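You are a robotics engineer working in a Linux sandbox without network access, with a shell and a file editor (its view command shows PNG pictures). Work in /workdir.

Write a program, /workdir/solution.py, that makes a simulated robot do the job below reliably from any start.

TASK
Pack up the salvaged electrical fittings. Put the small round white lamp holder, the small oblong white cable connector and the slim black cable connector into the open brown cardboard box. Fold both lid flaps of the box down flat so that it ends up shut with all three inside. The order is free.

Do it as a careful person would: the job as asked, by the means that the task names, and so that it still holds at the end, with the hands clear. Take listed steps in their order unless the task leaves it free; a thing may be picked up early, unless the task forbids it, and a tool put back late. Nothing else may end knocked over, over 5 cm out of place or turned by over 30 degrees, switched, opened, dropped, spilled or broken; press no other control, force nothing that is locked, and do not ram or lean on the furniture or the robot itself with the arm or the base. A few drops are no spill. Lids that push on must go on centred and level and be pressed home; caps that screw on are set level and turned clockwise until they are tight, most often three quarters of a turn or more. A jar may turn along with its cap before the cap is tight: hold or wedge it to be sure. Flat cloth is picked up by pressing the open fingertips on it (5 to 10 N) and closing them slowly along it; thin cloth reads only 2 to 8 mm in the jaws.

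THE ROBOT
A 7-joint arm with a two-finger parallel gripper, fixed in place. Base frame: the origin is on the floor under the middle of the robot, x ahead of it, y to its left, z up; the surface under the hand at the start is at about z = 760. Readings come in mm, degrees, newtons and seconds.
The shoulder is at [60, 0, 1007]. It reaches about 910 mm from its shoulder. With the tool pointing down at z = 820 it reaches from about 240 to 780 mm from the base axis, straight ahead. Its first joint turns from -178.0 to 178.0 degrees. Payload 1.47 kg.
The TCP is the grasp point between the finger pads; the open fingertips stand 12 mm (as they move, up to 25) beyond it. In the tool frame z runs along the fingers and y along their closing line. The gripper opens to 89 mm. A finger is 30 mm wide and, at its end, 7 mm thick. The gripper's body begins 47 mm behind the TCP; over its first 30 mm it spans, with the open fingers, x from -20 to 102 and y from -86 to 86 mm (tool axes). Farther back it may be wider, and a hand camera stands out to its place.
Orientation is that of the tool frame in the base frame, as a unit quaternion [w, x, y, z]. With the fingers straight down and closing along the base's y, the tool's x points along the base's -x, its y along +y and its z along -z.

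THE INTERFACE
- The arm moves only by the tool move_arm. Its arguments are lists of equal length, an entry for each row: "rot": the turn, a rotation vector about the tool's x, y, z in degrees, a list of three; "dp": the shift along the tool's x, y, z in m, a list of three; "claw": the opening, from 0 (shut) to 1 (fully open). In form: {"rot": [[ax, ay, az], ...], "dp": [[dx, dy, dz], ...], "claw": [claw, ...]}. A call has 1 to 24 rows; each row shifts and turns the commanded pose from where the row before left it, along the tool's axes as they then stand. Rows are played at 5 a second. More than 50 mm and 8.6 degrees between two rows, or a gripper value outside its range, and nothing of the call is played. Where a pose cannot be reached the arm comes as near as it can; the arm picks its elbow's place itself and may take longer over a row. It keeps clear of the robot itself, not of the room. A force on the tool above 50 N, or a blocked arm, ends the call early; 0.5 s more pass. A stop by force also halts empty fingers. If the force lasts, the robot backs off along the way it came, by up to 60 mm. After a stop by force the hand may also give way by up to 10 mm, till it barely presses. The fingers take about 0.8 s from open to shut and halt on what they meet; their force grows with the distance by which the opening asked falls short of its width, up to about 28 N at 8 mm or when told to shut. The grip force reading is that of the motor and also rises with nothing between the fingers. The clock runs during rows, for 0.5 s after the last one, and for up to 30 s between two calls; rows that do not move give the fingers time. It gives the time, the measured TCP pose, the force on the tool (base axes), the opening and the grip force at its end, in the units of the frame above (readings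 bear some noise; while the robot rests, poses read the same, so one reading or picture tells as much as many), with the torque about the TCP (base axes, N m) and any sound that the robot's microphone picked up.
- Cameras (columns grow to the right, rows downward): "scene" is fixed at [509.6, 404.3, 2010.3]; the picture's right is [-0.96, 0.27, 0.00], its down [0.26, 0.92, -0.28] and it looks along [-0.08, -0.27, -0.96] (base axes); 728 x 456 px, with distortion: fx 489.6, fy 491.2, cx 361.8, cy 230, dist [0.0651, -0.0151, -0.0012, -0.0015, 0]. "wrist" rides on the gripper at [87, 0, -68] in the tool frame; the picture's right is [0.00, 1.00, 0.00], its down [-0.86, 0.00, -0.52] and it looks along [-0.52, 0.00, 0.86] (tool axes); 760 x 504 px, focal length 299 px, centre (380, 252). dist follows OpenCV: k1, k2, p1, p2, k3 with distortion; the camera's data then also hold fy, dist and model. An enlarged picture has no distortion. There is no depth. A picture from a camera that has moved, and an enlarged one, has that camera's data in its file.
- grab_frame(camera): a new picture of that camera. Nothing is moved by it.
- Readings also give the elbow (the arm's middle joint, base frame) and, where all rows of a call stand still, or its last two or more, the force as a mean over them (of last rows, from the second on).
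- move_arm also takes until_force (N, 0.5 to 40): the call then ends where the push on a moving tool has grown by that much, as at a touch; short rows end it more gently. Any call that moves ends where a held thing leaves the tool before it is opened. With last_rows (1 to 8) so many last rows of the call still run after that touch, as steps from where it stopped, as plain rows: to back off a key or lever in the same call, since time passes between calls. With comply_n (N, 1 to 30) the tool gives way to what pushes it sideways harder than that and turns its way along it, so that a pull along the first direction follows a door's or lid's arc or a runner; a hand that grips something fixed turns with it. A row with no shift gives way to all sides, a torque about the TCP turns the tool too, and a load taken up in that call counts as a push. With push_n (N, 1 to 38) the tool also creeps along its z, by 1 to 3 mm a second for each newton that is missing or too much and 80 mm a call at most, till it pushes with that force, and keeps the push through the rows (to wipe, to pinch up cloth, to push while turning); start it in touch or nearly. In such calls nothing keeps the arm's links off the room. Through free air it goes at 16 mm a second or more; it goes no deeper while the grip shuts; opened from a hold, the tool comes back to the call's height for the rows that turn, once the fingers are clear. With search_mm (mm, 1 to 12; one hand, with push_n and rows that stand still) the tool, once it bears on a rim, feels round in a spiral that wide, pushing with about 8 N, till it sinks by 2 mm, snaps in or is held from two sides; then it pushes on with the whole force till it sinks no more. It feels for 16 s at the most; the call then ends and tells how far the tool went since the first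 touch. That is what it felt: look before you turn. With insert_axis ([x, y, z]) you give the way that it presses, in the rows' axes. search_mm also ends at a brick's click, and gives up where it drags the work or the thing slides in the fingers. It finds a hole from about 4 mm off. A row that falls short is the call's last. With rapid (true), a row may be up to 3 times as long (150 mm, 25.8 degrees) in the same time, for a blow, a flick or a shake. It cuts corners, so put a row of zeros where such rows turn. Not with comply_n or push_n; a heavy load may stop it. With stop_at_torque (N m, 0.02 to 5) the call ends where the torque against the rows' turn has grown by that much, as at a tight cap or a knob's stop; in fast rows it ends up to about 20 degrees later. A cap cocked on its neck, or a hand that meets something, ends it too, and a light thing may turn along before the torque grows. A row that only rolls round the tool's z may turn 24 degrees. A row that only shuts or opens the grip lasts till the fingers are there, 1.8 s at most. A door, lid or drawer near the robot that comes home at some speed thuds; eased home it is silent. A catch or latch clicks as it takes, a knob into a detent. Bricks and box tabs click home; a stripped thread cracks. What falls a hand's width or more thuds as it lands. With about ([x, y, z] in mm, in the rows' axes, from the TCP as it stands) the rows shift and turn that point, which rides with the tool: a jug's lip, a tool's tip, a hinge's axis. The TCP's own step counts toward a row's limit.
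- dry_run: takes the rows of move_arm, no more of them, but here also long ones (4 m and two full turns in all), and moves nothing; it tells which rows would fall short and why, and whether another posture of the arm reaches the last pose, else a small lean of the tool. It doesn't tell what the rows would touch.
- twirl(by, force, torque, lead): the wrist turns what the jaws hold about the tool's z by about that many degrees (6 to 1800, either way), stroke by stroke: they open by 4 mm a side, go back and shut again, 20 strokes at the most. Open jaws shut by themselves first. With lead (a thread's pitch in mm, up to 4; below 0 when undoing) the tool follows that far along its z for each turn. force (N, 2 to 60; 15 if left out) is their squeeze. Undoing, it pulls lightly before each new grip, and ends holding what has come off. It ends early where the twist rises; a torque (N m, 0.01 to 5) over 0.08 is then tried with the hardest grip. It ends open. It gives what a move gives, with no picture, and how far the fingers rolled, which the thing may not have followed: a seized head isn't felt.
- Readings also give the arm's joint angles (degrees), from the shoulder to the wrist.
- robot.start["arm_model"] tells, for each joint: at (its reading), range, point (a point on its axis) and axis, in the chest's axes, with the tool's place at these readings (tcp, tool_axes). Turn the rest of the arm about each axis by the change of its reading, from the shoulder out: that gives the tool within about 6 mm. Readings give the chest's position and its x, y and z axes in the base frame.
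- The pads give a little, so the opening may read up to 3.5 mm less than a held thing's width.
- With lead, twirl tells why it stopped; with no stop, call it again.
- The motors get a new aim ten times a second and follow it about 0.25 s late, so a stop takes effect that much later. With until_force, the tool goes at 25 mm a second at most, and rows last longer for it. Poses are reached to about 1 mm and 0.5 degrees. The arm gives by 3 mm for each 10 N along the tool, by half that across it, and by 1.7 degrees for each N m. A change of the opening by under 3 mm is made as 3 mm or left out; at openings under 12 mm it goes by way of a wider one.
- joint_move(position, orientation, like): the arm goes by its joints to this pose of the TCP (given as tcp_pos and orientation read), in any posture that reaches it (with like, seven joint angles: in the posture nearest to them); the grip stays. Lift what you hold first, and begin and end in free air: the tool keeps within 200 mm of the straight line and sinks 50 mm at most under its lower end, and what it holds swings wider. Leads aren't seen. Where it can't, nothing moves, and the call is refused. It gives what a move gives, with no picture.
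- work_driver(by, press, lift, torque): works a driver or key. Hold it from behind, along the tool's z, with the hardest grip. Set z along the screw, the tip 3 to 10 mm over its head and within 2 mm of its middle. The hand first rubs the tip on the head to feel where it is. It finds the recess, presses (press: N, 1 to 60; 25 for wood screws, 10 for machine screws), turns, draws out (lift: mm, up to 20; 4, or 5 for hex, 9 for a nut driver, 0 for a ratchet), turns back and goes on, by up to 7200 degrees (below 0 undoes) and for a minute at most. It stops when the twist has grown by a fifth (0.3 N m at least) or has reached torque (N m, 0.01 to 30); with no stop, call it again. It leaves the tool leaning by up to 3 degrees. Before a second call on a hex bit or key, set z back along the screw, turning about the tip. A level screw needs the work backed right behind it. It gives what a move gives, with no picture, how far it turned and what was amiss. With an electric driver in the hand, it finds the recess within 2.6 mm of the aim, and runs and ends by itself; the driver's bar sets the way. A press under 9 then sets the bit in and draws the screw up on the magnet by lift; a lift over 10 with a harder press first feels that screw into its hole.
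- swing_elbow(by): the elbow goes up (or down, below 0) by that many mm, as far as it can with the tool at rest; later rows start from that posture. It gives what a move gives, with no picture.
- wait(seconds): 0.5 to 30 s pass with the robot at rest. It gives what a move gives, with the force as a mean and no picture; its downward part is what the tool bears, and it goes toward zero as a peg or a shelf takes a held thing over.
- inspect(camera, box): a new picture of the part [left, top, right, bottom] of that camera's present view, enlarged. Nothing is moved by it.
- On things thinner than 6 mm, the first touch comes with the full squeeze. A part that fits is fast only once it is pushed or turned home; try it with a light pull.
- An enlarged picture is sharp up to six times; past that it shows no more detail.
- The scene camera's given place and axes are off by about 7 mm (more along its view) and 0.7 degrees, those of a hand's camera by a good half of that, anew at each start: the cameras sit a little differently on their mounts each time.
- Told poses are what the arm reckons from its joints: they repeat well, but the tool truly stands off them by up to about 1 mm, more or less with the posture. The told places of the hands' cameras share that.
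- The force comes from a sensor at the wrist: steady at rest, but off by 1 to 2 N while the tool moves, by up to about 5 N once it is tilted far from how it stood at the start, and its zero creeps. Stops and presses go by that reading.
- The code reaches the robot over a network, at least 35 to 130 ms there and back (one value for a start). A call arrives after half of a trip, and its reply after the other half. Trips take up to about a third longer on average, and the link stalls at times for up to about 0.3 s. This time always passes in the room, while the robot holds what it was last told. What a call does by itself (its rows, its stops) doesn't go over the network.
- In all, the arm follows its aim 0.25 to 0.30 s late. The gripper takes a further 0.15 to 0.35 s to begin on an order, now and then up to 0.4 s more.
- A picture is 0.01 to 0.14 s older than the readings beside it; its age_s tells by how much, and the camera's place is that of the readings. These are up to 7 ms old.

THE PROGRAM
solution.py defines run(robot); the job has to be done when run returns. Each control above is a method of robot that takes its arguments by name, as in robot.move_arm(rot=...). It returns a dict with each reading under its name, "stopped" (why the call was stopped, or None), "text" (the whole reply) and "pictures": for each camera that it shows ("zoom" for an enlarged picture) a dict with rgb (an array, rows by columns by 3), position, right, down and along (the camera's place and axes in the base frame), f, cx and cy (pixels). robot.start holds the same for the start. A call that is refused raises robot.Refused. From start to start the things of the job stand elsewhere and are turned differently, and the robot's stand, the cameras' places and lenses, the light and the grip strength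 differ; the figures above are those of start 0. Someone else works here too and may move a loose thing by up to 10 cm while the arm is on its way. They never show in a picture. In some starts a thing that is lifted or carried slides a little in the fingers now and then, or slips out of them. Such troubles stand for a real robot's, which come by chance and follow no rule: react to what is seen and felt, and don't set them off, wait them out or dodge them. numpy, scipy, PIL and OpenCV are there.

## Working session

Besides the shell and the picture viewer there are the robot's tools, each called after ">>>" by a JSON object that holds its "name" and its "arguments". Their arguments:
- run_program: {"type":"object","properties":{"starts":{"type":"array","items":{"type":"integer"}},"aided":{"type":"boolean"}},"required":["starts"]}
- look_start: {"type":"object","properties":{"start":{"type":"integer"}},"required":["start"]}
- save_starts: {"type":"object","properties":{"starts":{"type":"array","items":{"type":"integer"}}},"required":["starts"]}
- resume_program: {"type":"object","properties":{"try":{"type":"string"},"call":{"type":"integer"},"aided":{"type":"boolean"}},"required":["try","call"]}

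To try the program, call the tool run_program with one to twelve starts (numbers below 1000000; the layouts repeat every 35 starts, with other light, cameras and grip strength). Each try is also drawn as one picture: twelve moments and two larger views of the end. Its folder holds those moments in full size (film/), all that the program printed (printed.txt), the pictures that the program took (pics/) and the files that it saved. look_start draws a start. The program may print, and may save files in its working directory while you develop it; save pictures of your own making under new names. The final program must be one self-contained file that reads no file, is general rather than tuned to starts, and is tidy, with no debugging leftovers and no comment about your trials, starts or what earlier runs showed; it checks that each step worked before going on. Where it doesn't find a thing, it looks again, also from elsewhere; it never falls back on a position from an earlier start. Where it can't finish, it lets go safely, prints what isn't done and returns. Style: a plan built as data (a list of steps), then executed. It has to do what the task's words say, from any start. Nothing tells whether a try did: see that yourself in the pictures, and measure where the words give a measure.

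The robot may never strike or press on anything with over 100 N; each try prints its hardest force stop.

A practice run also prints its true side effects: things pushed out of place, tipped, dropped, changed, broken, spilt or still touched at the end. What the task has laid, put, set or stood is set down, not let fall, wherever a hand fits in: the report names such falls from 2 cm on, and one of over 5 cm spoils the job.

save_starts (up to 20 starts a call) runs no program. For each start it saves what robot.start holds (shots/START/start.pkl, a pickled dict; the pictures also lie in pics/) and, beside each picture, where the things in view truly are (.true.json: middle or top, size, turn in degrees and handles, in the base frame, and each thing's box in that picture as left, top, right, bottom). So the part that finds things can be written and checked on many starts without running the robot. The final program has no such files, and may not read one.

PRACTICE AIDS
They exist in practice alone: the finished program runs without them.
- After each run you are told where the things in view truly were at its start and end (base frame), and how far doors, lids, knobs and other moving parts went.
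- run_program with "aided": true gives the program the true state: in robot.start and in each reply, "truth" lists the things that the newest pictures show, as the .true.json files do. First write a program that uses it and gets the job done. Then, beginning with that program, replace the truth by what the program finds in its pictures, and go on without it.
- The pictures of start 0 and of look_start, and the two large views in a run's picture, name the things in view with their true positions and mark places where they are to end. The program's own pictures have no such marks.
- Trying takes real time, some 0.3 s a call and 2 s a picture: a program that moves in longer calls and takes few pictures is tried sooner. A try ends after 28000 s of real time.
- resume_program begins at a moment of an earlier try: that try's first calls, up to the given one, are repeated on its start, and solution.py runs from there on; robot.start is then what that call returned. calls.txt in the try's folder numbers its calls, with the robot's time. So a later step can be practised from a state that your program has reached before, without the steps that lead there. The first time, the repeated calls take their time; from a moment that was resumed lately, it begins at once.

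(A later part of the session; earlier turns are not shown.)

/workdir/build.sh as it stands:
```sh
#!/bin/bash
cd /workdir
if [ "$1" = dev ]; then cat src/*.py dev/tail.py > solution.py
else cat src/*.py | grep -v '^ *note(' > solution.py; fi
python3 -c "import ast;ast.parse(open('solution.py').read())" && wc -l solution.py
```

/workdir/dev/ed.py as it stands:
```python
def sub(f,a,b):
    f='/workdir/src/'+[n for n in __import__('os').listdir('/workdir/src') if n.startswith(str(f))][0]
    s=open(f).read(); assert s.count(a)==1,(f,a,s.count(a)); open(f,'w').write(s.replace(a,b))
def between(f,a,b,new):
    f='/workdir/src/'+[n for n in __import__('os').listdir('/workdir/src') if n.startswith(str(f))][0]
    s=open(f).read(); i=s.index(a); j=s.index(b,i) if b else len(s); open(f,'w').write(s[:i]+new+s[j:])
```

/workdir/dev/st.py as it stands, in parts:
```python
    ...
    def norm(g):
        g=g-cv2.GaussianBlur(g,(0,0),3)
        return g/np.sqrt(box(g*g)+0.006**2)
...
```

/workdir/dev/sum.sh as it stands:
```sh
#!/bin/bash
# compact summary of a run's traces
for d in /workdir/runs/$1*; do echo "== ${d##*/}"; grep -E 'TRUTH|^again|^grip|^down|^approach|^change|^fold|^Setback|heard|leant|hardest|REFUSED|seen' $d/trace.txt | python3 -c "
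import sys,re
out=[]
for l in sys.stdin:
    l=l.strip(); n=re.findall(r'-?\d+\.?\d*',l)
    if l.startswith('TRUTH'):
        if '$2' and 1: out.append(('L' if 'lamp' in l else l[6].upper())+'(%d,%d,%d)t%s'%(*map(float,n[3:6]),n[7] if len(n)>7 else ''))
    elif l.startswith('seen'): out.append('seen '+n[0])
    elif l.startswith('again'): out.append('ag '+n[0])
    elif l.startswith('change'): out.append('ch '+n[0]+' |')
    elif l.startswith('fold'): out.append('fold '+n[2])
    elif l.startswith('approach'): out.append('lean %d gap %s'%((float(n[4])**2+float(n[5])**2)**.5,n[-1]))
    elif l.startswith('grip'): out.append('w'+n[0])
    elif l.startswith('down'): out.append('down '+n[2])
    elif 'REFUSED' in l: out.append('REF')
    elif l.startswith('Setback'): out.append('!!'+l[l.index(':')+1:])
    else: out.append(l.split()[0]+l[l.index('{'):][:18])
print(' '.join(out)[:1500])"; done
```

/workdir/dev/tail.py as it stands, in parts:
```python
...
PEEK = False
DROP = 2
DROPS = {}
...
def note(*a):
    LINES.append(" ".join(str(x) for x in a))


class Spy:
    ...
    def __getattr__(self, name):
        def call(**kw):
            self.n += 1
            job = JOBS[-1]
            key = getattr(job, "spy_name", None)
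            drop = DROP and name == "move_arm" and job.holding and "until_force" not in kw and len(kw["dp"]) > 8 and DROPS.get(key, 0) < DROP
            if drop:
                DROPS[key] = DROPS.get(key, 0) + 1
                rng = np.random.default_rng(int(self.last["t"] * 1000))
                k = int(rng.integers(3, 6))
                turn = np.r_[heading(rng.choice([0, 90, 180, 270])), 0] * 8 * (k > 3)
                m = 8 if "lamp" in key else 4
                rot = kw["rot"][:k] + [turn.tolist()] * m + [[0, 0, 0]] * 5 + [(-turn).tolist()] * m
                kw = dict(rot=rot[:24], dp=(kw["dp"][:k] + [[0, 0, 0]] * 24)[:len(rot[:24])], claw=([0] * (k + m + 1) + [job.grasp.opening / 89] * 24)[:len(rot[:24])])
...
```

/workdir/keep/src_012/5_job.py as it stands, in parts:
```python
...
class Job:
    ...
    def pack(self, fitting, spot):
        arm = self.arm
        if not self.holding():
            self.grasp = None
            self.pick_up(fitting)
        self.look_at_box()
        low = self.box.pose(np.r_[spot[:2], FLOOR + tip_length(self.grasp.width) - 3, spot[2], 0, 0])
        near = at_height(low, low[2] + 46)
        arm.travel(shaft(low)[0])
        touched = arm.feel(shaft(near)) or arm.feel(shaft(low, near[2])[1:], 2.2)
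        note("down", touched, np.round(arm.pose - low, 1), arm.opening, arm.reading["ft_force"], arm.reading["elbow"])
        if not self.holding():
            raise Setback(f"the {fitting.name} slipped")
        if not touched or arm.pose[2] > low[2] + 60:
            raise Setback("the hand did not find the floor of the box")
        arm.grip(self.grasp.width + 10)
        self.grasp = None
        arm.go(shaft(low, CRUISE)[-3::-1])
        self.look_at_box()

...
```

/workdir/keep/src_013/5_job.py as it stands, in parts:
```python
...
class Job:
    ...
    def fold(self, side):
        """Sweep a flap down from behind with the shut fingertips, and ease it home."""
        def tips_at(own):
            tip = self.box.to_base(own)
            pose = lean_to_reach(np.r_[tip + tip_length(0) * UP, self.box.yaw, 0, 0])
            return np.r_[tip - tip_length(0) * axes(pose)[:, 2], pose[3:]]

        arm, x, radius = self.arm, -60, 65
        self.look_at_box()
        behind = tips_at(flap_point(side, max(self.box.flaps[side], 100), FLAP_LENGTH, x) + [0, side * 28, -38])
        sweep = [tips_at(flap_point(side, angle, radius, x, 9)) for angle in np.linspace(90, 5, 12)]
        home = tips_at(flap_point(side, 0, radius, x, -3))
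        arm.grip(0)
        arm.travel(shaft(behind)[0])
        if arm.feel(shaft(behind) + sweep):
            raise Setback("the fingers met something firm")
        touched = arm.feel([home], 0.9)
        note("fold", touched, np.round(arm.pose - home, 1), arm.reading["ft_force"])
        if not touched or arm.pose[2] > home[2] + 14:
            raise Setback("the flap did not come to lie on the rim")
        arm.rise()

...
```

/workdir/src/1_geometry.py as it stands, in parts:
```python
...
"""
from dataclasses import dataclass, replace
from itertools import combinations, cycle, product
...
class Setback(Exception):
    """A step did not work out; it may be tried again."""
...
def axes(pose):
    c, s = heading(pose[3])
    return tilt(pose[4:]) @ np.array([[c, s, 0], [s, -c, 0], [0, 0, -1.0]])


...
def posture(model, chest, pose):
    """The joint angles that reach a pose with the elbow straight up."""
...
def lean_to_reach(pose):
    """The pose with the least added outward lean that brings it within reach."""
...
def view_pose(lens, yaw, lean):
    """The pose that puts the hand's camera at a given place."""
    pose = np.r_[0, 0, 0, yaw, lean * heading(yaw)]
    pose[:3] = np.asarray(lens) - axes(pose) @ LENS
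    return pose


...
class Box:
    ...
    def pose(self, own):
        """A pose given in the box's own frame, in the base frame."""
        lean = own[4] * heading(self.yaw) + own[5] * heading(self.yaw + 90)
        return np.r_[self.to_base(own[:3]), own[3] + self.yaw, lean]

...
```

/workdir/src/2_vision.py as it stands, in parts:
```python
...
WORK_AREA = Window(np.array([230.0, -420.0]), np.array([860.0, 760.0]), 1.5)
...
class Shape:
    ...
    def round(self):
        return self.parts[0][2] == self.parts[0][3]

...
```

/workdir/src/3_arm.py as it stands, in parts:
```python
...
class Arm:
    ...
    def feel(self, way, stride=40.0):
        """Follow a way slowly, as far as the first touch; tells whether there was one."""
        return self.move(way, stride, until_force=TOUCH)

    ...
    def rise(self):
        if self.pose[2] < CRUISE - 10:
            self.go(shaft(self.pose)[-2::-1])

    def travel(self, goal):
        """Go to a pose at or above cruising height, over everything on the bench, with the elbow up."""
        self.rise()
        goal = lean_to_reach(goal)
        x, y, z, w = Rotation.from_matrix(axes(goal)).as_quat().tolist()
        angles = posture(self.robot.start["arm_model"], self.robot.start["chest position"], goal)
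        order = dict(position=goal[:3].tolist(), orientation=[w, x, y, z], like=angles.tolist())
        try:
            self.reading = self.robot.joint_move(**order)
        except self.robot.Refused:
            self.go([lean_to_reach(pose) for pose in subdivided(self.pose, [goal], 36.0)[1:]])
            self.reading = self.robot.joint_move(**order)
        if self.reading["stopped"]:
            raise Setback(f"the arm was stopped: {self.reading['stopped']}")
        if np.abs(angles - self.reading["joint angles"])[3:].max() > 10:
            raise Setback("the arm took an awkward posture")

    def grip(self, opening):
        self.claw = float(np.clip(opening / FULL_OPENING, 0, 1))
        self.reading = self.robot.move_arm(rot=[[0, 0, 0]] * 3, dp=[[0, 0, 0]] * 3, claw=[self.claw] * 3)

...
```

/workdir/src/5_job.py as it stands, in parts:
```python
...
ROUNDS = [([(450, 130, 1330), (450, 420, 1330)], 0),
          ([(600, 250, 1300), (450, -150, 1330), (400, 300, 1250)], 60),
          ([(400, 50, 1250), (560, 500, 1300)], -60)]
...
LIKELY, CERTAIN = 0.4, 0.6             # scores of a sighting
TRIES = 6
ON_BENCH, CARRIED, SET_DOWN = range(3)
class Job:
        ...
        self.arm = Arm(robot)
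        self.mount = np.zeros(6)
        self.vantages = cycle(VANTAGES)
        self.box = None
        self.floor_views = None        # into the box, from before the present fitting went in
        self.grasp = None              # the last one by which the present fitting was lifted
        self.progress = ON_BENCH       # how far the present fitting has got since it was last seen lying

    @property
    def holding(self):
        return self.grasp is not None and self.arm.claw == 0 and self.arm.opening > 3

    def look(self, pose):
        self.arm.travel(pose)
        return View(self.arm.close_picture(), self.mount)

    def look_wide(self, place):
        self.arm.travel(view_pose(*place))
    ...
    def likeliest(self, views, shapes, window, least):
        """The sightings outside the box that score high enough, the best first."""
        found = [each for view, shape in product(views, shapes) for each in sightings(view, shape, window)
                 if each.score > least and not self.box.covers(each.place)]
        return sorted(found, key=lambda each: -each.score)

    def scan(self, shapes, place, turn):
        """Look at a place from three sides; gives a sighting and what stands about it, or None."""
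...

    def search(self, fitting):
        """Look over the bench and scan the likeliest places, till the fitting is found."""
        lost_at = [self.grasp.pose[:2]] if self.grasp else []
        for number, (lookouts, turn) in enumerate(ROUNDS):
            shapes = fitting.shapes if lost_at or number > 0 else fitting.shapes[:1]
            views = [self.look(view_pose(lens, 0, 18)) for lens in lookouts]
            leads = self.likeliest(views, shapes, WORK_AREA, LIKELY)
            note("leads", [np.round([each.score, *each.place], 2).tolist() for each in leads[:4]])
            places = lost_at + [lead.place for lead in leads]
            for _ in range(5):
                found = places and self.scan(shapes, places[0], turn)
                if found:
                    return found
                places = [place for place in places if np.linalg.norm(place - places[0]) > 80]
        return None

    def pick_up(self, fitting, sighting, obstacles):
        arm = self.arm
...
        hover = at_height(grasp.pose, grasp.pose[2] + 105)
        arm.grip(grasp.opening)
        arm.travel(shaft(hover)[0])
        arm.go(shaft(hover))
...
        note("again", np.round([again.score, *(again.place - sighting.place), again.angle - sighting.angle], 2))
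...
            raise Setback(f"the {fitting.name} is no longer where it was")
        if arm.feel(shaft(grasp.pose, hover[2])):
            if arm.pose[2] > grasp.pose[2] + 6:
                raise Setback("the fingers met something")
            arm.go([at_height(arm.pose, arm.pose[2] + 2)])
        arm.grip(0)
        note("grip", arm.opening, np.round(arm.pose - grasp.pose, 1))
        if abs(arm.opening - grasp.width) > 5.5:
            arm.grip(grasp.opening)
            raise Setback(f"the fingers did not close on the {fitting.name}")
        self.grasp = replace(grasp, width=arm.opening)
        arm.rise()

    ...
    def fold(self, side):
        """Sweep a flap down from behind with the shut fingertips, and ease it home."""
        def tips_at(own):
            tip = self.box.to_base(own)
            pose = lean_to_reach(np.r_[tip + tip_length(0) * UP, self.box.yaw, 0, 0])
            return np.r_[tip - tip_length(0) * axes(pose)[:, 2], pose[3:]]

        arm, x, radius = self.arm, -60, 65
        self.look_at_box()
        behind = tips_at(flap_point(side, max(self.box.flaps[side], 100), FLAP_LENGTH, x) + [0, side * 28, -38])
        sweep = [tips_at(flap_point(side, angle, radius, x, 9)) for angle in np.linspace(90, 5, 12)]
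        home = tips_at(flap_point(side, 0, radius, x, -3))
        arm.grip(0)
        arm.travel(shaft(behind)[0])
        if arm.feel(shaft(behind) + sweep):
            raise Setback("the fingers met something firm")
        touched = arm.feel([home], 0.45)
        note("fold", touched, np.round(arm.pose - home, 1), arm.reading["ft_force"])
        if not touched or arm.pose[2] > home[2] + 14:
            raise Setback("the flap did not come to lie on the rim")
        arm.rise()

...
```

>>> {"name": "run_program", "arguments": {"starts": [36,12,3,27], "aided": true}}

```text
start 36: the program ran to its end; ended at 526 s after 250 calls; force stops 0; side effects: none; picture: runs/018_start36/film.png
truly, at the start (base frame, mm): white lamp holder middle [533.0, 290.0, 772.0], turned -153.0 degrees; cardboard box top [660.0, -130.0, 764.0], turned 0.0 degrees; white cable connector middle [351.0, 450.0, 769.0], turned -30.0 degrees; black cable connector middle [498.0, 405.0, 767.0], turned 55.0 degrees; back box flap middle [660.0, -26.0, 1025.0], turned to 100.0 degrees (shut 0.0, open 150.0); front box flap middle [660.0, -234.0, 1025.0], turned to 100.0 degrees (shut 0.0, open 150.0)
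truly, at the end (base frame, mm): white lamp holder middle [713.0, -148.0, 782.0], turned -87.0 degrees; white cable connector middle [613.0, -150.0, 779.0], turned -37.0 degrees; black cable connector middle [670.0, -143.0, 777.0], turned 45.0 degrees; back box flap middle [660.0, -81.0, 981.0], turned to -0.0 degrees (shut 0.0, open 150.0); front box flap middle [660.0, -179.0, 981.0], turned to -0.0 degrees (shut 0.0, open 150.0); bench grinder switch middle [441.0, -326.0, 888.0], turned to 0.0 degrees (shut 0.0, open 60.0); cardboard box middle [660.0, -130.0, 869.0], turned 0.0 degrees
truly, parts that move: back box flap turns from 0 (shut) to 150 (open) degrees: 100 at the start, -0 to 100 on the way, -0 at the end; front box flap turns from 0 (shut) to 150 (open) degrees: 100 at the start, -0 to 100.1 on the way, -0 at the end; spindle lock button slides from 0 (shut) to 3 (open) mm: -0 at the start, -0 to -0 on the way, -0 at the end; drill direction switch slides from 0 (shut) to 5 (open) mm: 0 at the start, 0 to 0 on the way, 0 at the end; drill trigger slides from 0 (shut) to 8 (open) mm: -0 at the start, -0 to -0 on the way, -0 at the end; angle grinder switch slides from 0 (shut) to 9 (open) mm: -0 at the start, -0 to -0 on the way, -0 at the end; drill torque collar turns from 0 (shut) to 120 (open) degrees: 0 at the start, 0 to 0 on the way, 0 at the end; drill chuck turns from 0 (shut) to 360 (open) degrees: 0 at the start, 0 to 0 on the way, 0 at the end
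Setback (put the white cable connector into the box): the arm was stopped: TEST DROP in row 3
Setback (put the white cable connector into the box): the arm was stopped: TEST DROP in row 5
Setback (put the black cable connector into the box): the arm was stopped: TEST DROP in row 3
Setback (put the black cable connector into the box): the arm was stopped: TEST DROP in row 3
Setback (put the white lamp holder into the box): the arm was stopped: TEST DROP in row 5
Setback (put the white lamp holder into the box): the arm was stopped: TEST DROP in row 3
Done: the three fittings are in the box, and it is shut.

start 12: the program ran to its end; ended at 567 s after 258 calls; force stops 0; side effects: none; picture: runs/018_start12/film.png
truly, at the start (base frame, mm): white lamp holder middle [590.0, 376.0, 772.0], turned 120.0 degrees; cardboard box top [710.0, -80.0, 764.0], turned 0.0 degrees; white cable connector middle [366.0, 491.0, 769.0], turned -121.0 degrees; black cable connector middle [539.0, 439.0, 767.0], turned 162.0 degrees; back box flap middle [710.0, 24.0, 1025.0], turned to 100.0 degrees (shut 0.0, open 150.0); front box flap middle [710.0, -184.0, 1025.0], turned to 100.0 degrees (shut 0.0, open 150.0)
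truly, at the end (base frame, mm): white lamp holder middle [760.0, -97.0, 782.0], turned -123.0 degrees; back box flap middle [710.0, -31.0, 981.0], turned to -0.0 degrees (shut 0.0, open 150.0); front box flap middle [710.0, -129.0, 981.0], turned to -0.0 degrees (shut 0.0, open 150.0); bench grinder switch middle [491.0, -276.0, 888.0], turned to 0.0 degrees (shut 0.0, open 60.0)
truly, parts that move: back box flap turns from 0 (shut) to 150 (open) degrees: 100 at the start, -0 to 100 on the way, -0 at the end; front box flap turns from 0 (shut) to 150 (open) degrees: 100 at the start, -0 to 100.1 on the way, -0 at the end; spindle lock button slides from 0 (shut) to 3 (open) mm: -0 at the start, -0 to -0 on the way, -0 at the end; bench grinder switch turns from 0 (shut) to 60 (open) degrees: 0 at the start, 0 to 0 on the way, 0 at the end; angle grinder switch slides from 0 (shut) to 9 (open) mm: -0 at the start, -0 to -0 on the way, -0 at the end; drill direction switch slides from 0 (shut) to 5 (open) mm: 0 at the start, 0 to 0 on the way, 0 at the end; drill trigger slides from 0 (shut) to 8 (open) mm: -0 at the start, -0 to -0 on the way, -0 at the end; drill torque collar turns from 0 (shut) to 120 (open) degrees: 0 at the start, 0 to 0 on the way, 0 at the end
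Setback (put the white cable connector into the box): the arm was stopped: TEST DROP in row 4
Setback (put the black cable connector into the box): the arm was stopped: TEST DROP in row 3
Setback (put the black cable connector into the box): the arm was stopped: TEST DROP in row 3
Setback (put the white lamp holder into the box): the fingers did not close on the white lamp holder
Setback (put the white lamp holder into the box): the arm was stopped: TEST DROP in row 3
Setback (put the white lamp holder into the box): the arm was stopped: TEST DROP in row 3
Setback (put the white lamp holder into the box): the arm was stopped: stopped in row 4: the held thing left the tool; the commanded pose is now the measured one
Setback (put the white lamp holder into the box): the fitting slipped from the fingers
Done: the three fittings are in the box, and it is shut.

start 3: the program ran to its end; ended at 439 s after 234 calls; force stops 0; side effects: none; picture: runs/018_start3/film.png
truly, at the start (base frame, mm): white lamp holder middle [499.0, 227.0, 772.0], turned 126.0 degrees; cardboard box top [660.0, -130.0, 764.0], turned 0.0 degrees; white cable connector middle [361.0, 382.0, 769.0], turned 155.0 degrees; black cable connector middle [496.0, 296.0, 767.0], turned -23.0 degrees; back box flap middle [660.0, -26.0, 1025.0], turned to 100.0 degrees (shut 0.0, open 150.0); front box flap middle [660.0, -234.0, 1025.0], turned to 100.0 degrees (shut 0.0, open 150.0)
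truly, at the end (base frame, mm): white lamp holder middle [299.0, -308.0, 780.0], turned -117.0 degrees; cardboard box top [661.0, -130.0, 764.0], turned 0.0 degrees; white cable connector middle [620.0, -146.0, 779.0], turned 136.0 degrees; black cable connector middle [669.0, -143.0, 777.0], turned 45.0 degrees; back box flap middle [661.0, -28.0, 1025.0], turned to 98.0 degrees (shut 0.0, open 150.0); front box flap middle [661.0, -234.0, 1025.0], turned to 100.1 degrees (shut 0.0, open 150.0); bench grinder switch middle [441.0, -326.0, 888.0], turned to 0.0 degrees (shut 0.0, open 60.0); angle grinder middle [346.0, -217.0, 806.0], turned -90.0 degrees; angle grinder switch middle [358.0, -130.0, 817.0], slid to -0.0 (shut 0.0, open 9.0); spindle lock button middle [439.0, -179.0, 844.0], slid to -0.0 (shut 0.0, open 3.0)
truly, parts that move: back box flap turns from 0 (shut) to 150 (open) degrees: 100 at the start, 98 to 100 on the way, 98 at the end; front box flap turns from 0 (shut) to 150 (open) degrees: 100 at the start, 100 to 100.1 on the way, 100.1 at the end; spindle lock button slides from 0 (shut) to 3 (open) mm: -0 at the start, -0 to -0 on the way, -0 at the end; drill direction switch slides from 0 (shut) to 5 (open) mm: 0 at the start, 0 to 0 on the way, 0 at the end; drill trigger slides from 0 (shut) to 8 (open) mm: -0 at the start, -0 to -0 on the way, -0 at the end; angle grinder switch slides from 0 (shut) to 9 (open) mm: -0 at the start, -0 to -0 on the way, -0 at the end; drill torque collar turns from 0 (shut) to 120 (open) degrees: 0 at the start, 0 to 0 on the way, 0 at the end; drill chuck turns from 0 (shut) to 360 (open) degrees: 0 at the start, 0 to 0 on the way, 0 at the end
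Setback (put the white cable connector into the box): the arm was stopped: TEST DROP in row 3
Setback (put the white cable connector into the box): the arm was stopped: TEST DROP in row 3
Setback (put the black cable connector into the box): the arm was stopped: TEST DROP in row 3
Setback (put the black cable connector into the box): the arm was stopped: TEST DROP in row 3
Setback (put the white lamp holder into the box): the arm was stopped: TEST DROP in row 5
Setback (put the white lamp holder into the box): the arm was stopped: TEST DROP in row 4
Setback (put the white lamp holder into the box): it found no way there; nothing moved
Setback (put the white lamp holder into the box): it found no way there; nothing moved
Setback (put the white lamp holder into the box): it found no way there; nothing moved
Setback (put the white lamp holder into the box): it found no way there; nothing moved
Not done: put the white lamp holder into the box; fold the left flap down; fold the right flap down; see that the box stays shut

start 27: the program ran to its end; ended at 538 s after 256 calls; force stops 0; side effects: none; picture: runs/018_start27/film.png
truly, at the start (base frame, mm): white lamp holder middle [529.0, 365.0, 772.0], turned 143.0 degrees; cardboard box top [660.0, -80.0, 764.0], turned 0.0 degrees; white cable connector middle [378.0, 352.0, 769.0], turned -63.0 degrees; black cable connector middle [414.0, 550.0, 767.0], turned -85.0 degrees; back box flap middle [660.0, 24.0, 1025.0], turned to 100.0 degrees (shut 0.0, open 150.0); front box flap middle [660.0, -184.0, 1025.0], turned to 100.0 degrees (shut 0.0, open 150.0)
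truly, at the end (base frame, mm): back box flap middle [660.0, -31.0, 981.0], turned to -0.0 degrees (shut 0.0, open 150.0); front box flap middle [660.0, -129.0, 981.0], turned to -0.0 degrees (shut 0.0, open 150.0); bench grinder switch middle [441.0, -276.0, 888.0], turned to 0.0 degrees (shut 0.0, open 60.0); cardboard box middle [660.0, -80.0, 869.0], turned 0.0 degrees
truly, parts that move: back box flap turns from 0 (shut) to 150 (open) degrees: 100 at the start, -0 to 100 on the way, -0 at the end; front box flap turns from 0 (shut) to 150 (open) degrees: 100 at the start, -0 to 100.1 on the way, -0 at the end; spindle lock button slides from 0 (shut) to 3 (open) mm: -0 at the start, -0 to -0 on the way, -0 at the end; bench grinder switch turns from 0 (shut) to 60 (open) degrees: 0 at the start, 0 to 0 on the way, 0 at the end; angle grinder switch slides from 0 (shut) to 9 (open) mm: -0 at the start, -0 to -0 on the way, -0 at the end; drill direction switch slides from 0 (shut) to 5 (open) mm: 0 at the start, 0 to 0 on the way, 0 at the end; drill trigger slides from 0 (shut) to 8 (open) mm: -0 at the start, -0 to -0 on the way, -0 at the end; drill torque collar turns from 0 (shut) to 120 (open) degrees: 0 at the start, 0 to 0 on the way, 0 at the end
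Setback (put the white cable connector into the box): the arm was stopped: TEST DROP in row 4
Setback (put the white cable connector into the box): the arm was stopped: TEST DROP in row 4
Setback (put the black cable connector into the box): the arm was stopped: TEST DROP in row 5
Setback (put the black cable connector into the box): the arm was stopped: TEST DROP in row 3
Setback (put the white lamp holder into the box): the arm was stopped: TEST DROP in row 4
Setback (put the white lamp holder into the box): the arm was stopped: TEST DROP in row 5
Done: the three fittings are in the box, and it is shut.
```

```bash
cd /workdir; dev/sum.sh 018 t | sed 's/the arm was stopped: TEST//g; s/lean 0 gap 12.0//g; s/[WB](5[56][0-9],-[0-9]*,12[0-9]*)t2[0-9]//g' | cut -c1-1300; echo; tail -42 runs/018_start3/trace.txt | cut -c1-150 | grep -v inspect; grep -n -A40 'held thing' runs/018_start12/trace.txt | grep -vE 'inspect' | cut -c1-150
```

```text
== 018_start12
seen 0.85  ag 0.85 w22.0 W(362,483,901)t28 !!  DROP in row 4 W(367,490,1125)t1 W(604,-30,1264)t25 W(603,-129,1263)t25  W(664,-101,1126)t7 W(664,-101,809)t1 W(663,-101,779)t1 down 15.2 ch 0.32 | seen 0.84  ag 0.85 w18.0 B(516,376,769)t90 !!  DROP in row 3 seen 0.83  ag 0.83 w13.9 !!  DROP in row 3 seen 0.82  ag 0.86 w13.9 B(515,376,1128)t87 B(602,-30,1261)t90 B(603,-130,1262)t90  B(715,-102,1126)t102 B(709,-102,813)t90 B(710,-102,779)t90 down 12.3 ch 0.26 | seen 0.96  ag 0.88 L(576,314,772)t0 w0.0 !! the fingers did not close on the white lamp holder seen 0.93 lean 0 gap 7.6 ag 0.9 w40.9 !!  DROP in row 3 seen 0.95  ag 0.88 w40.9 !!  DROP in row 3 seen 0.94  ag 0.86 w40.3 L(572,296,772)t0 !! the arm was stopped: stopped in row 4: the held thing left the tool; the commanded pose is now the measured one  down 9.4 !! the fitting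 slipped from the fingers seen 0.95  ag 0.94 w40.3 L(570,295,1134)t2 L(606,-30,1268)t25 L(605,-130,1268)t25  REF L(767,-98,1131)t24 L(761,-96,813)t1 L(760,-97,782)t0 down 14.7 ch 0.29 | fold 5.6 #253{'heard': 'thud',  fold 5.5
== 018_start27
seen 0.81  ag 0.83 w22.0 W(387,357,771)t90 !!  DROP in row 4 seen 0.86  ag 0.89 w18.0 W(393,325,769)t180 !!  DROP in row 4 seen 0.9  ag 0.94 w22.0 W(392,324,1126)t180 W(553,-31,1257)t153 W(554,-130,1257)t153  W(611,-104,1121)t178 W(611,-103,806)t177 W(611,-103,780)t177 down 19.7 ch 0.29 | seen 0.8  ag 0.85 w18.0 B(310,552,767)t0 !!  DROP in row 5 seen 0.91  ag 0.93 w18.0 !!  DROP in row 3 seen 0.92  ag 0.91 w18.0 B(308,556,1123)t8    B(662,-103,1121)t8 B(660,-106,808)t1 B(659,-103,777)t1 down 14.4 ch 0.25 | seen 0.91  ag 0.82 w40.5 L(480,472,780)t90 !!  DROP in row 4 seen 0.75 lean 0 gap 7.4 ag 0.52 w24.0 L(476,482,772)t0 !!  DROP in row 5 seen 0.91  ag 0.87 w40.7 L(478,483,1132)t11 L(556,-29,1269)t25 L(556,-130,1269)t25  REF L(716,-98,1133)t15 L(712,-99,817)t1 L(712,-98,782)t0 down 10.4 ch 0.4 | fold 6. fold 6.
== 018_start3
seen 0.84  ag 0.86 w22.0 W(349,384,769)t0 !!  DROP in row 3 seen 0.92  ag 0.92 w22.0 !!  DROP in row 3 seen 0.91  ag 0.93 w22.0 W(347,383,1127)t0    W(619,-145,1128)t0 W(619,-146,814)t1 W(620,-146,779)t1 down 10.7 ch 0.3 | seen 0.82 lean 0 gap 10.1 ag 0.86 w18.1 B(477,256,769)t90 !!  DROP in row 3 seen 0.73  ag 0.81 w62.0 B(459,300,767)t0 !!  DROP in row 3 seen 0.89  ag 0.91 w18.1 B(456,301,1126)t0    B(671,-144,1126)t8 B(667,-143,813)t0 B(669,-143,777)t0 down 10.4 ch 0.22 | seen 0.94  ag 0.81 w40.7 L(494,237,944)t58 !!  DROP in row 5 L(494,237,1138)t58 L(555,-81,1270)t25 L(555,-180,1270)t25  REF L(299,-308,780)t90 !!  DROP in row 4 REF REF !! it found no way there; nothing moved REF REF !! it found no way there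; nothing moved REF REF !! it found no way there; nothing moved REF REF !! it found no way there; nothing moved
== 018_start36
seen 0.86  ag 0.87 w22.0 W(337,463,769)t0 !!  DROP in row 3 seen 0.91  ag 0.86 w22.0 W(324,462,769)t0 !!  DROP in row 5 seen 0.9  ag 0.88 w22.0 W(326,462,1128)t0    W(615,-150,1126)t1 W(614,-153,815)t0 W(614,-151,779)t0 down 10.9 ch 0.37 | seen 0.71  ag 0.79 w18.0 !!  DROP in row 3 seen 0.85  ag 0.91 w18.0 B(490,408,767)t0 !!  DROP in row 3 seen 0.77  ag 0.83 w18.0 B(489,410,1125)t2    B(673,-144,1126)t8 B(669,-143,812)t0 B(670,-143,777)t0 down 11.1 ch 0.25 | seen 0.92  ag 0.83 w40.7 L(440,237,772)t0 !!  DROP in row 5 seen 0.86  ag 0.83 w40.7 !!  DROP in row 3 seen 0.93  ag 0.85 w40.7 L(439,235,1131)t0 L(555,-81,1269)t25 L(556,-179,1270)t25  REF L(717,-151,1131)t17 L(712,-147,817)t0 L(714,-148,782)t0 down 10.7 ch 0.34 | #235{'heard': 'thud',  fold 5.6 fold 5.6

leads [[0.53, 262.0, -277.5], [0.48, 262.0, -235.5], [0.46, 453.5, -195.0], [0.44, 260.0, -274.5]]
    #200 joint_move 0  396.1 [404.9, 120.8, 1138.2] w 0.0 f [0.0, 0.8, -0.8] J [17, -35, 0, 126, 3, 72, -11]  {'stops so far': 1}
    #202 joint_move 0  397.4 [358.1, 210.0, 1138.9] w 0.0 f [0.0, 0.6, -0.1] J [37, -35, 0, 126, -3, 72, 10]  {'stops so far': 1}
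    #204 joint_move 0  399.4 [425.3, 190.1, 1138.9] w 0.0 f [-0.3, 0.6, -0.4] J [27, -26, 0, 120, 0, 69, 0]  {'stops so far': 1}
    #206 joint_move REFUSED it found no way there; nothing moved
    #207 move_arm 14  404.9 [178.8, -247.4, 1138.5] w 0.0 f [-0.1, 0.5, -0.4] J [-12, -63, -24, 133, -29, 90, 22]  {'stops so far': 1}
    #208 joint_move REFUSED it found no way there; nothing moved
Setback (put the white lamp holder into the box): it found no way there; nothing moved
    #209 joint_move 0  407.4 [388.8, 128.2, 1238.4] w 0.0 f [0.2, 0.7, -0.8] J [28, -30, 0, 105, -8, 89, 26]  {'stops so far': 1}
    #211 joint_move 0  409.2 [388.0, 418.9, 1237.8] w 0.0 f [0.0, 0.9, -0.5] J [55, 12, 6, 61, -17, 98, 56]  {'stops so far': 1}
leads [[0.53, 261.5, -282.0], [0.48, 261.5, -235.5], [0.45, 262.5, 156.0], [0.44, 263.0, 529.5]]
    #213 joint_move 0  414.4 [403.8, 121.9, 1138.9] w 0.0 f [0.4, 0.5, -0.5] J [18, -35, 0, 126, 3, 72, -10]  {'stops so far': 1}
    #215 joint_move 0  415.9 [358.2, 211.2, 1138.8] w 0.0 f [0.1, 0.8, -0.4] J [37, -35, 0, 126, -3, 72, 10]  {'stops so far': 1}
    #217 joint_move 0  417.1 [425.8, 189.5, 1138.6] w 0.0 f [0.0, 0.7, -0.8] J [27, -26, 0, 120, 0, 69, 0]  {'stops so far': 1}
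    #219 joint_move REFUSED it found no way there; nothing moved
    #220 move_arm 14  422.0 [175.5, -248.0, 1138.1] w 0.0 f [-0.3, 0.7, -0.6] J [-13, -64, -24, 133, -29, 91, 23]  {'stops so far': 1}
    #221 joint_move REFUSED it found no way there; nothing moved
Setback (put the white lamp holder into the box): it found no way there; nothing moved
    #222 joint_move 0  424.5 [388.5, 128.2, 1238.5] w 0.0 f [0.0, 0.5, -0.7] J [28, -30, 0, 104, -8, 89, 26]  {'stops so far': 1}
    #224 joint_move 0  426.5 [388.4, 418.5, 1238.2] w 0.0 f [0.0, 0.8, -0.7] J [58, 12, 1, 61, -16, 98, 56]  {'stops so far': 1}
leads [[0.53, 260.5, -282.0], [0.49, 260.5, -236.5], [0.46, 453.0, -196.5], [0.42, 262.5, 153.5]]
    #226 joint_move 0  431.5 [404.1, 122.0, 1138.4] w 0.0 f [0.1, 1.1, -0.3] J [18, -35, 0, 126, 3, 72, -10]  {'stops so far': 1}
    #228 joint_move 0  432.9 [358.6, 211.6, 1138.5] w 0.0 f [0.0, 0.8, -0.4] J [37, -35, 0, 126, -3, 72, 10]  {'stops so far': 1}
    #230 joint_move 0  434.2 [425.9, 189.5, 1138.6] w 0.0 f [-0.1, 0.9, -0.3] J [27, -26, 0, 120, 0, 69, 0]  {'stops so far': 1}
    #232 joint_move REFUSED it found no way there; nothing moved
    #233 move_arm 15  439.2 [172.4, -247.4, 1136.3] w 0.0 f [0.3, 0.3, -0.8] J [-13, -64, -24, 133, -29, 91, 22]  {'stops so far': 1}
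    #234 joint_move REFUSED it found no way there; nothing moved
Setback (put the white lamp holder into the box): it found no way there; nothing moved
Not done: put the white lamp holder into the box; fold the left flap down; fold the right flap down; see that the box stays shut
262:    #193 move_arm 11  394.4 [575.5, 311.3, 915.1] w 21.5 f [0.1, 0.4, 1.0] J [32, 28, -1, 88, 0, 64, 1] stopped in row 4: the held thing left the 
263:Setback (put the white lamp holder into the box): the arm was stopped: stopped in row 4: the held thing left the tool; the commanded pose is now t
264-    #194 move_arm 7  396.7 [575.7, 311.3, 1146.6] w 0.0 f [0.4, 0.0, 0.6] J [31, 28, 0, 50, 0, 97, 1]  
265-    #195 joint_move 0  398.4 [599.1, -30.9, 1282.1] w 0.0 f [0.4, 0.6, 0.1] J [-4, 2, 0, 71, 2, 82, -4]  
267-    #197 joint_move 0  400.5 [598.7, -128.4, 1281.2] w 0.0 f [0.3, 0.4, 0.0] J [-11, 6, -6, 66, 8, 84, -16]  
269-box [709.08 -79.92   0.1    0.72] {1: 99.0, -1: 101.0} [0.52, 0.41, 0.39]
270-approach [761.1 -97.8 784.9 135.1   0.    0. ] 50.3 0.0 12.0
271-    #199 joint_move 0  407.2 [761.4, -97.7, 1145.6] w 0.0 f [0.2, 0.7, 0.1] J [-10, 34, 4, 48, -3, 73, -142]  
272-    #200 move_arm 10 F 420.7 [761.6, -97.7, 830.1] w 0.0 f [0.2, 0.2, -0.2] J [-9, 59, 2, 50, -2, 70, -143]  
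273-    #201 move_arm 22 F 425.5 [761.1, -98.1, 794.3] w 0.0 f [-0.1, 0.2, 0.9] J [-9, 63, 2, 49, -2, 68, -142] stopped in row 21: the force on the to
274-down True [-0.  -0.3  9.4  0.1  0.  -0.3] 0.0 [-0.1, 0.2, 0.9] [342.0, -42.1, 1094.1]
275-Setback (put the white lamp holder into the box): the fitting slipped from the fingers
276-    #202 move_arm 11  429.2 [760.9, -99.6, 1143.3] w 0.0 f [0.0, 0.3, -0.4] J [-10, 34, 4, 50, -3, 73, -142]  
277-    #203 joint_move 0  433.5 [388.3, 129.6, 1237.5] w 0.0 f [0.7, 0.0, 0.1] J [28, -30, 0, 105, -8, 89, 26]  
279-    #205 joint_move 0  436.2 [388.2, 420.0, 1239.1] w 0.0 f [0.3, 0.2, -0.2] J [58, 12, 1, 60, -16, 98, 56]  
281-leads [[0.82, 570.5, 295.5], [0.75, 570.0, 296.0], [0.5, 571.5, 291.0], [0.42, 254.5, -273.5]]
282-    #207 joint_move 0  441.1 [488.2, 201.3, 1138.7] w 0.0 f [0.4, 0.5, -0.6] J [24, -14, 1, 110, 2, 67, -7]  
284-    #209 joint_move 0  442.4 [436.8, 286.5, 1138.6] w 0.0 f [0.1, 0.5, -0.2] J [37, -14, 1, 110, -2, 67, 8]  
286-    #211 joint_move 0  444.4 [504.7, 270.0, 1138.6] w 0.0 f [0.1, 0.4, 0.2] J [34, -6, -3, 101, 0, 67, 0]  
288-  seen [  0.95 570.5  295.5    0.  ] 24 22 760.0
289-approach [570.5 295.5 785.3 -15.    0.    0. ] 65 0.5 12.0
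290-    #213 move_arm 3  448.8 [506.0, 268.8, 1138.2] w 64.7 f [0.3, 0.6, 0.1] J [34, -5, -3, 100, 0, 67, 0]  
291-    #214 joint_move 0  450.7 [570.7, 295.2, 1145.5] w 64.7 f [0.2, 0.3, 0.3] J [30, 29, -1, 47, 0, 101, 45]  
292-    #215 move_arm 9  453.1 [570.3, 295.9, 890.8] w 64.7 f [0.2, -0.1, 0.1] J [30, 27, 0, 93, 0, 60, 45]  
294-again [0.94 0.   1.   0.  ]
295-    #217 move_arm 5 F 458.4 [570.6, 295.4, 784.4] w 64.7 f [0.6, 0.4, -0.2] J [30, 36, 0, 98, 0, 46, 45]  
296-    #218 move_arm 3  460.8 [570.2, 294.9, 784.7] w 40.3 f [0.4, 0.5, 0.0] J [30, 36, 0, 98, 0, 46, 45]  
297-grip 40.3 [-0.3 -0.6 -0.6  0.2 -0.1  0. ]
298-      TRUTH white lamp holder [571.0, 295.0, 772.0] -> [570.0, 295.0, 1134.0] 85.0 2
299-    #219 move_arm 11  463.7 [568.9, 295.1, 1146.2] w 40.3 f [0.1, -0.2, -0.5] J [30, 29, 0, 48, 0, 101, 45]  
300-      TRUTH white lamp holder [570.0, 295.0, 1134.0] -> [606.0, -30.0, 1268.0] 100.0 25
301-    #220 joint_move 0  465.6 [599.0, -29.9, 1281.9] w 40.0 f [0.2, 0.2, -0.6] J [5, 2, -9, 71, 2, 82, -4]  
303-      TRUTH white lamp holder [606.0, -30.0, 1268.0] -> [605.0, -130.0, 1268.0] 100.0 25
```

```bash
cd /workdir; grep -h REFUSED runs/016*/trace.txt | sed 's/#[0-9]*//' | sort | uniq -c; python3 - <<'E'
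exec(open('/workdir/dev/ed.py').read())
sub(1,"from dataclasses import","from contextlib import suppress\nfrom dataclasses import")
between(3,"    def travel(self","    def grip(",'''    def swing(self, goal):
        """Go to a pose by the joints, with the elbow up."""
        x, y, z, w = Rotation.from_matrix(axes(goal)).as_quat().tolist()
        angles = posture(self.robot.start["arm_model"], self.robot.start["chest position"], goal)
        self.reading = self.robot.joint_move(position=goal[:3].tolist(), orientation=[w, x, y, z], like=angles.tolist())
        if self.reading["stopped"]:
            raise Setback(f"the arm was stopped: {self.reading['stopped']}")
        if np.abs(angles - self.reading["joint angles"])[3:].max() > 10:
            raise Setback("the arm took an awkward posture")

    def travel(self, goal):
        """Go to a pose at or above cruising height, over everything on the bench; in stages if need be."""
        self.rise()
        try:
            self.swing(lean_to_reach(goal))
        except self.robot.Refused:
            for stage in np.linspace(self.pose, goal, 4)[1:]:
                self.swing(lean_to_reach(stage))

''')
sub(5,"TRIES = 6","TRIES = 8")
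sub(5,"touched = arm.feel([home], 0.45)","touched = arm.feel([home], 0.9)")
between(5,"    @property\n    def holding","    def look(self",'''    def holding(self):
        """Whether the fingers, given time to shut, still have the fitting between them."""
        if self.grasp is None or self.arm.claw > 0:
            return False
        self.arm.grip(0)
        return self.arm.opening > 3

''')
between(5,"    def search(self","    def pick_up",'''    def leads(self, shapes, lookouts):
        """Places that are worth a closer look: the likeliest sightings, and where a lost fitting was lifted."""
        views = [self.look(view_pose(lens, 0, 18)) for lens in lookouts]
        places = [each.place for each in self.likeliest(views, shapes, WORK_AREA, LIKELY)]
        if self.grasp:
            places.insert(1, self.grasp.pose[:2])
        apart = []
        for place in places:
            if all(np.linalg.norm(place - other) > 80 for other in apart):
                apart.append(place)
        note("leads", np.round(apart).tolist())
        return apart[:5]

    def search(self, fitting):
        """Look over the bench and scan place after place, till the fitting is found."""
        for number, (lookouts, turn) in enumerate(ROUNDS):
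            shapes = fitting.shapes if self.grasp or number > 0 else fitting.shapes[:1]
            for place in self.leads(shapes, lookouts):
                with suppress(self.arm.robot.Refused):     # a place that the hand cannot look at is passed over
                    found = self.scan(shapes, place, turn)
                    if found:
                        return found
        return None

''')
s=open('/workdir/src/5_job.py').read()
import re
s=re.sub(r'self\.holding(?!\()','self.holding()',s)
open('/workdir/src/5_job.py','w').write(s)
t=open('dev/tail.py').read().replace('job.holding and "until_force" not in kw and len(kw["dp"]) > 8','"until_force" not in kw and len(kw["dp"]) > 8 and job.grasp and job.arm.claw == 0 and job.arm.opening > 3').replace("DROP = 2","DROP = 0")
open('dev/tail.py','w').write(t)
E
sed -n '/def pick_up/,/def fold/p' src/5_job.py; ./build.sh dev
```

```text
     11      joint_move REFUSED it found no way there; nothing moved
    def pick_up(self, fitting, sighting, obstacles):
        arm = self.arm
        grasp = safest(grasps(sighting), np.vstack([obstacles, self.box.surface()]))
        hover = at_height(grasp.pose, grasp.pose[2] + 105)
        arm.grip(grasp.opening)
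        arm.travel(shaft(hover)[0])
        arm.go(shaft(hover))
        again = pinpoint(View(arm.close_picture(90), self.mount), sighting, 8.0)
        note("again", np.round([again.score, *(again.place - sighting.place), again.angle - sighting.angle], 2))
        if again.score < LIKELY or np.linalg.norm(again.place - sighting.place) > 6:
            raise Setback(f"the {fitting.name} is no longer where it was")
        if arm.feel(shaft(grasp.pose, hover[2])):
            if arm.pose[2] > grasp.pose[2] + 6:
                raise Setback("the fingers met something")
            arm.go([at_height(arm.pose, arm.pose[2] + 2)])
        arm.grip(0)
        note("grip", arm.opening, np.round(arm.pose - grasp.pose, 1))
        if abs(arm.opening - grasp.width) > 5.5:
            arm.grip(grasp.opening)
            raise Setback(f"the fingers did not close on the {fitting.name}")
        self.grasp = replace(grasp, width=arm.opening)
        arm.rise()

    def lower(self, placing):
        """Bring what the hand holds straight down till it touches, let go and withdraw."""
        arm, lowest = self.arm, placing.pose
        near = at_height(lowest, lowest[2] + 46)
        arm.travel(shaft(lowest)[0])
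        touched = arm.feel(shaft(near)) or arm.feel(shaft(lowest, near[2])[1:], 2.2)
        note("down", touched, np.round(arm.pose - lowest, 1), arm.opening, arm.reading["ft_force"], arm.reading["elbow"])
        if not self.holding():
            raise Setback("the fitting slipped from the fingers")
        if not touched or arm.pose[2] > lowest[2] + 60:
            raise Setback("the fitting did not come down on the floor")
        arm.grip(placing.opening)
        arm.go([pose for pose in shaft(lowest)[::-1] if pose[2] > arm.pose[2]])

    def pack(self, fitting, spot):
        """Bring a fitting into the box from wherever it is now."""
        found = None if self.holding() else self.search(fitting)
        if found:
            self.progress = ON_BENCH
            self.pick_up(fitting, *found)
        if self.holding():
            self.progress = CARRIED
            self.look_at_box()
            self.lower(safest(placings(self.box, spot, self.grasp.width), self.box.surface()))
            self.progress = SET_DOWN
        if self.progress == ON_BENCH:
            raise Setback(f"the {fitting.name} is nowhere to be seen")
        views = self.look_at_box()
        if not floor_changed(self.box, self.floor_views, views) and (found or self.progress == CARRIED):
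            raise Setback(f"the {fitting.name} is not to be seen in the box")
        self.floor_views, self.grasp, self.progress = views, None, ON_BENCH

    def fold(self, side):
1125 solution.py
```

>>> {"name": "run_program", "arguments": {"starts": [40,12], "aided": true}}

```text
start 40: the program ran to its end; ended at 287 s after 141 calls; force stops 0; side effects: none; picture: runs/019_start40/film.png
truly, at the start (base frame, mm): white lamp holder middle [532.0, 366.0, 772.0], turned 103.0 degrees; cardboard box top [660.0, -130.0, 764.0], turned 0.0 degrees; white cable connector middle [381.0, 224.0, 769.0], turned -159.0 degrees; black cable connector middle [493.0, 262.0, 767.0], turned -2.0 degrees; back box flap middle [660.0, -26.0, 1025.0], turned to 100.0 degrees (shut 0.0, open 150.0); front box flap middle [660.0, -234.0, 1025.0], turned to 100.0 degrees (shut 0.0, open 150.0)
truly, at the end (base frame, mm): white lamp holder middle [713.0, -148.0, 782.0], turned -167.0 degrees; white cable connector middle [619.0, -147.0, 779.0], turned 135.0 degrees; black cable connector middle [669.0, -144.0, 777.0], turned 45.0 degrees; back box flap middle [660.0, -81.0, 981.0], turned to -0.0 degrees (shut 0.0, open 150.0); front box flap middle [660.0, -179.0, 981.0], turned to -0.0 degrees (shut 0.0, open 150.0); bench grinder switch middle [441.0, -326.0, 888.0], turned to 0.0 degrees (shut 0.0, open 60.0); cardboard box middle [660.0, -130.0, 869.0], turned 0.0 degrees
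truly, parts that move: back box flap turns from 0 (shut) to 150 (open) degrees: 100 at the start, -0 to 100 on the way, -0 at the end; front box flap turns from 0 (shut) to 150 (open) degrees: 100 at the start, -0 to 100.1 on the way, -0 at the end; spindle lock button slides from 0 (shut) to 3 (open) mm: -0 at the start, -0 to -0 on the way, -0 at the end; drill direction switch slides from 0 (shut) to 5 (open) mm: 0 at the start, 0 to 0 on the way, 0 at the end; drill trigger slides from 0 (shut) to 8 (open) mm: -0 at the start, -0 to -0 on the way, -0 at the end; angle grinder switch slides from 0 (shut) to 9 (open) mm: -0 at the start, -0 to -0 on the way, -0 at the end; drill torque collar turns from 0 (shut) to 120 (open) degrees: 0 at the start, 0 to 0 on the way, 0 at the end; drill chuck turns from 0 (shut) to 360 (open) degrees: 0 at the start, 0 to 0 on the way, 0 at the end
Done: the three fittings are in the box, and it is shut.

start 12: the program ran to its end; ended at 309 s after 141 calls; force stops 0; side effects: none; picture: runs/019_start12/film.png
truly, at the start (base frame, mm): white lamp holder middle [590.0, 376.0, 772.0], turned 120.0 degrees; cardboard box top [710.0, -80.0, 764.0], turned 0.0 degrees; white cable connector middle [366.0, 491.0, 769.0], turned -121.0 degrees; black cable connector middle [539.0, 439.0, 767.0], turned 162.0 degrees; back box flap middle [710.0, 24.0, 1025.0], turned to 100.0 degrees (shut 0.0, open 150.0); front box flap middle [710.0, -184.0, 1025.0], turned to 100.0 degrees (shut 0.0, open 150.0)
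truly, at the end (base frame, mm): white lamp holder middle [761.0, -98.0, 782.0], turned -130.0 degrees; black cable connector middle [708.0, -103.0, 777.0], turned -135.0 degrees; back box flap middle [710.0, -31.0, 981.0], turned to -0.0 degrees (shut 0.0, open 150.0); front box flap middle [710.0, -129.0, 981.0], turned to -0.0 degrees (shut 0.0, open 150.0); bench grinder switch middle [491.0, -276.0, 888.0], turned to 0.0 degrees (shut 0.0, open 60.0); cardboard box middle [710.0, -80.0, 869.0], turned 0.0 degrees
truly, parts that move: back box flap turns from 0 (shut) to 150 (open) degrees: 100 at the start, -0 to 100 on the way, -0 at the end; front box flap turns from 0 (shut) to 150 (open) degrees: 100 at the start, -0 to 100.1 on the way, -0 at the end; spindle lock button slides from 0 (shut) to 3 (open) mm: -0 at the start, -0 to -0 on the way, -0 at the end; bench grinder switch turns from 0 (shut) to 60 (open) degrees: 0 at the start, 0 to 0 on the way, 0 at the end; angle grinder switch slides from 0 (shut) to 9 (open) mm: -0 at the start, -0 to -0 on the way, -0 at the end; drill direction switch slides from 0 (shut) to 5 (open) mm: 0 at the start, 0 to 0 on the way, 0 at the end; drill trigger slides from 0 (shut) to 8 (open) mm: -0 at the start, -0 to -0 on the way, -0 at the end; drill torque collar turns from 0 (shut) to 120 (open) degrees: 0 at the start, 0 to 0 on the way, 0 at the end
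Done: the three fittings are in the box, and it is shut.
```

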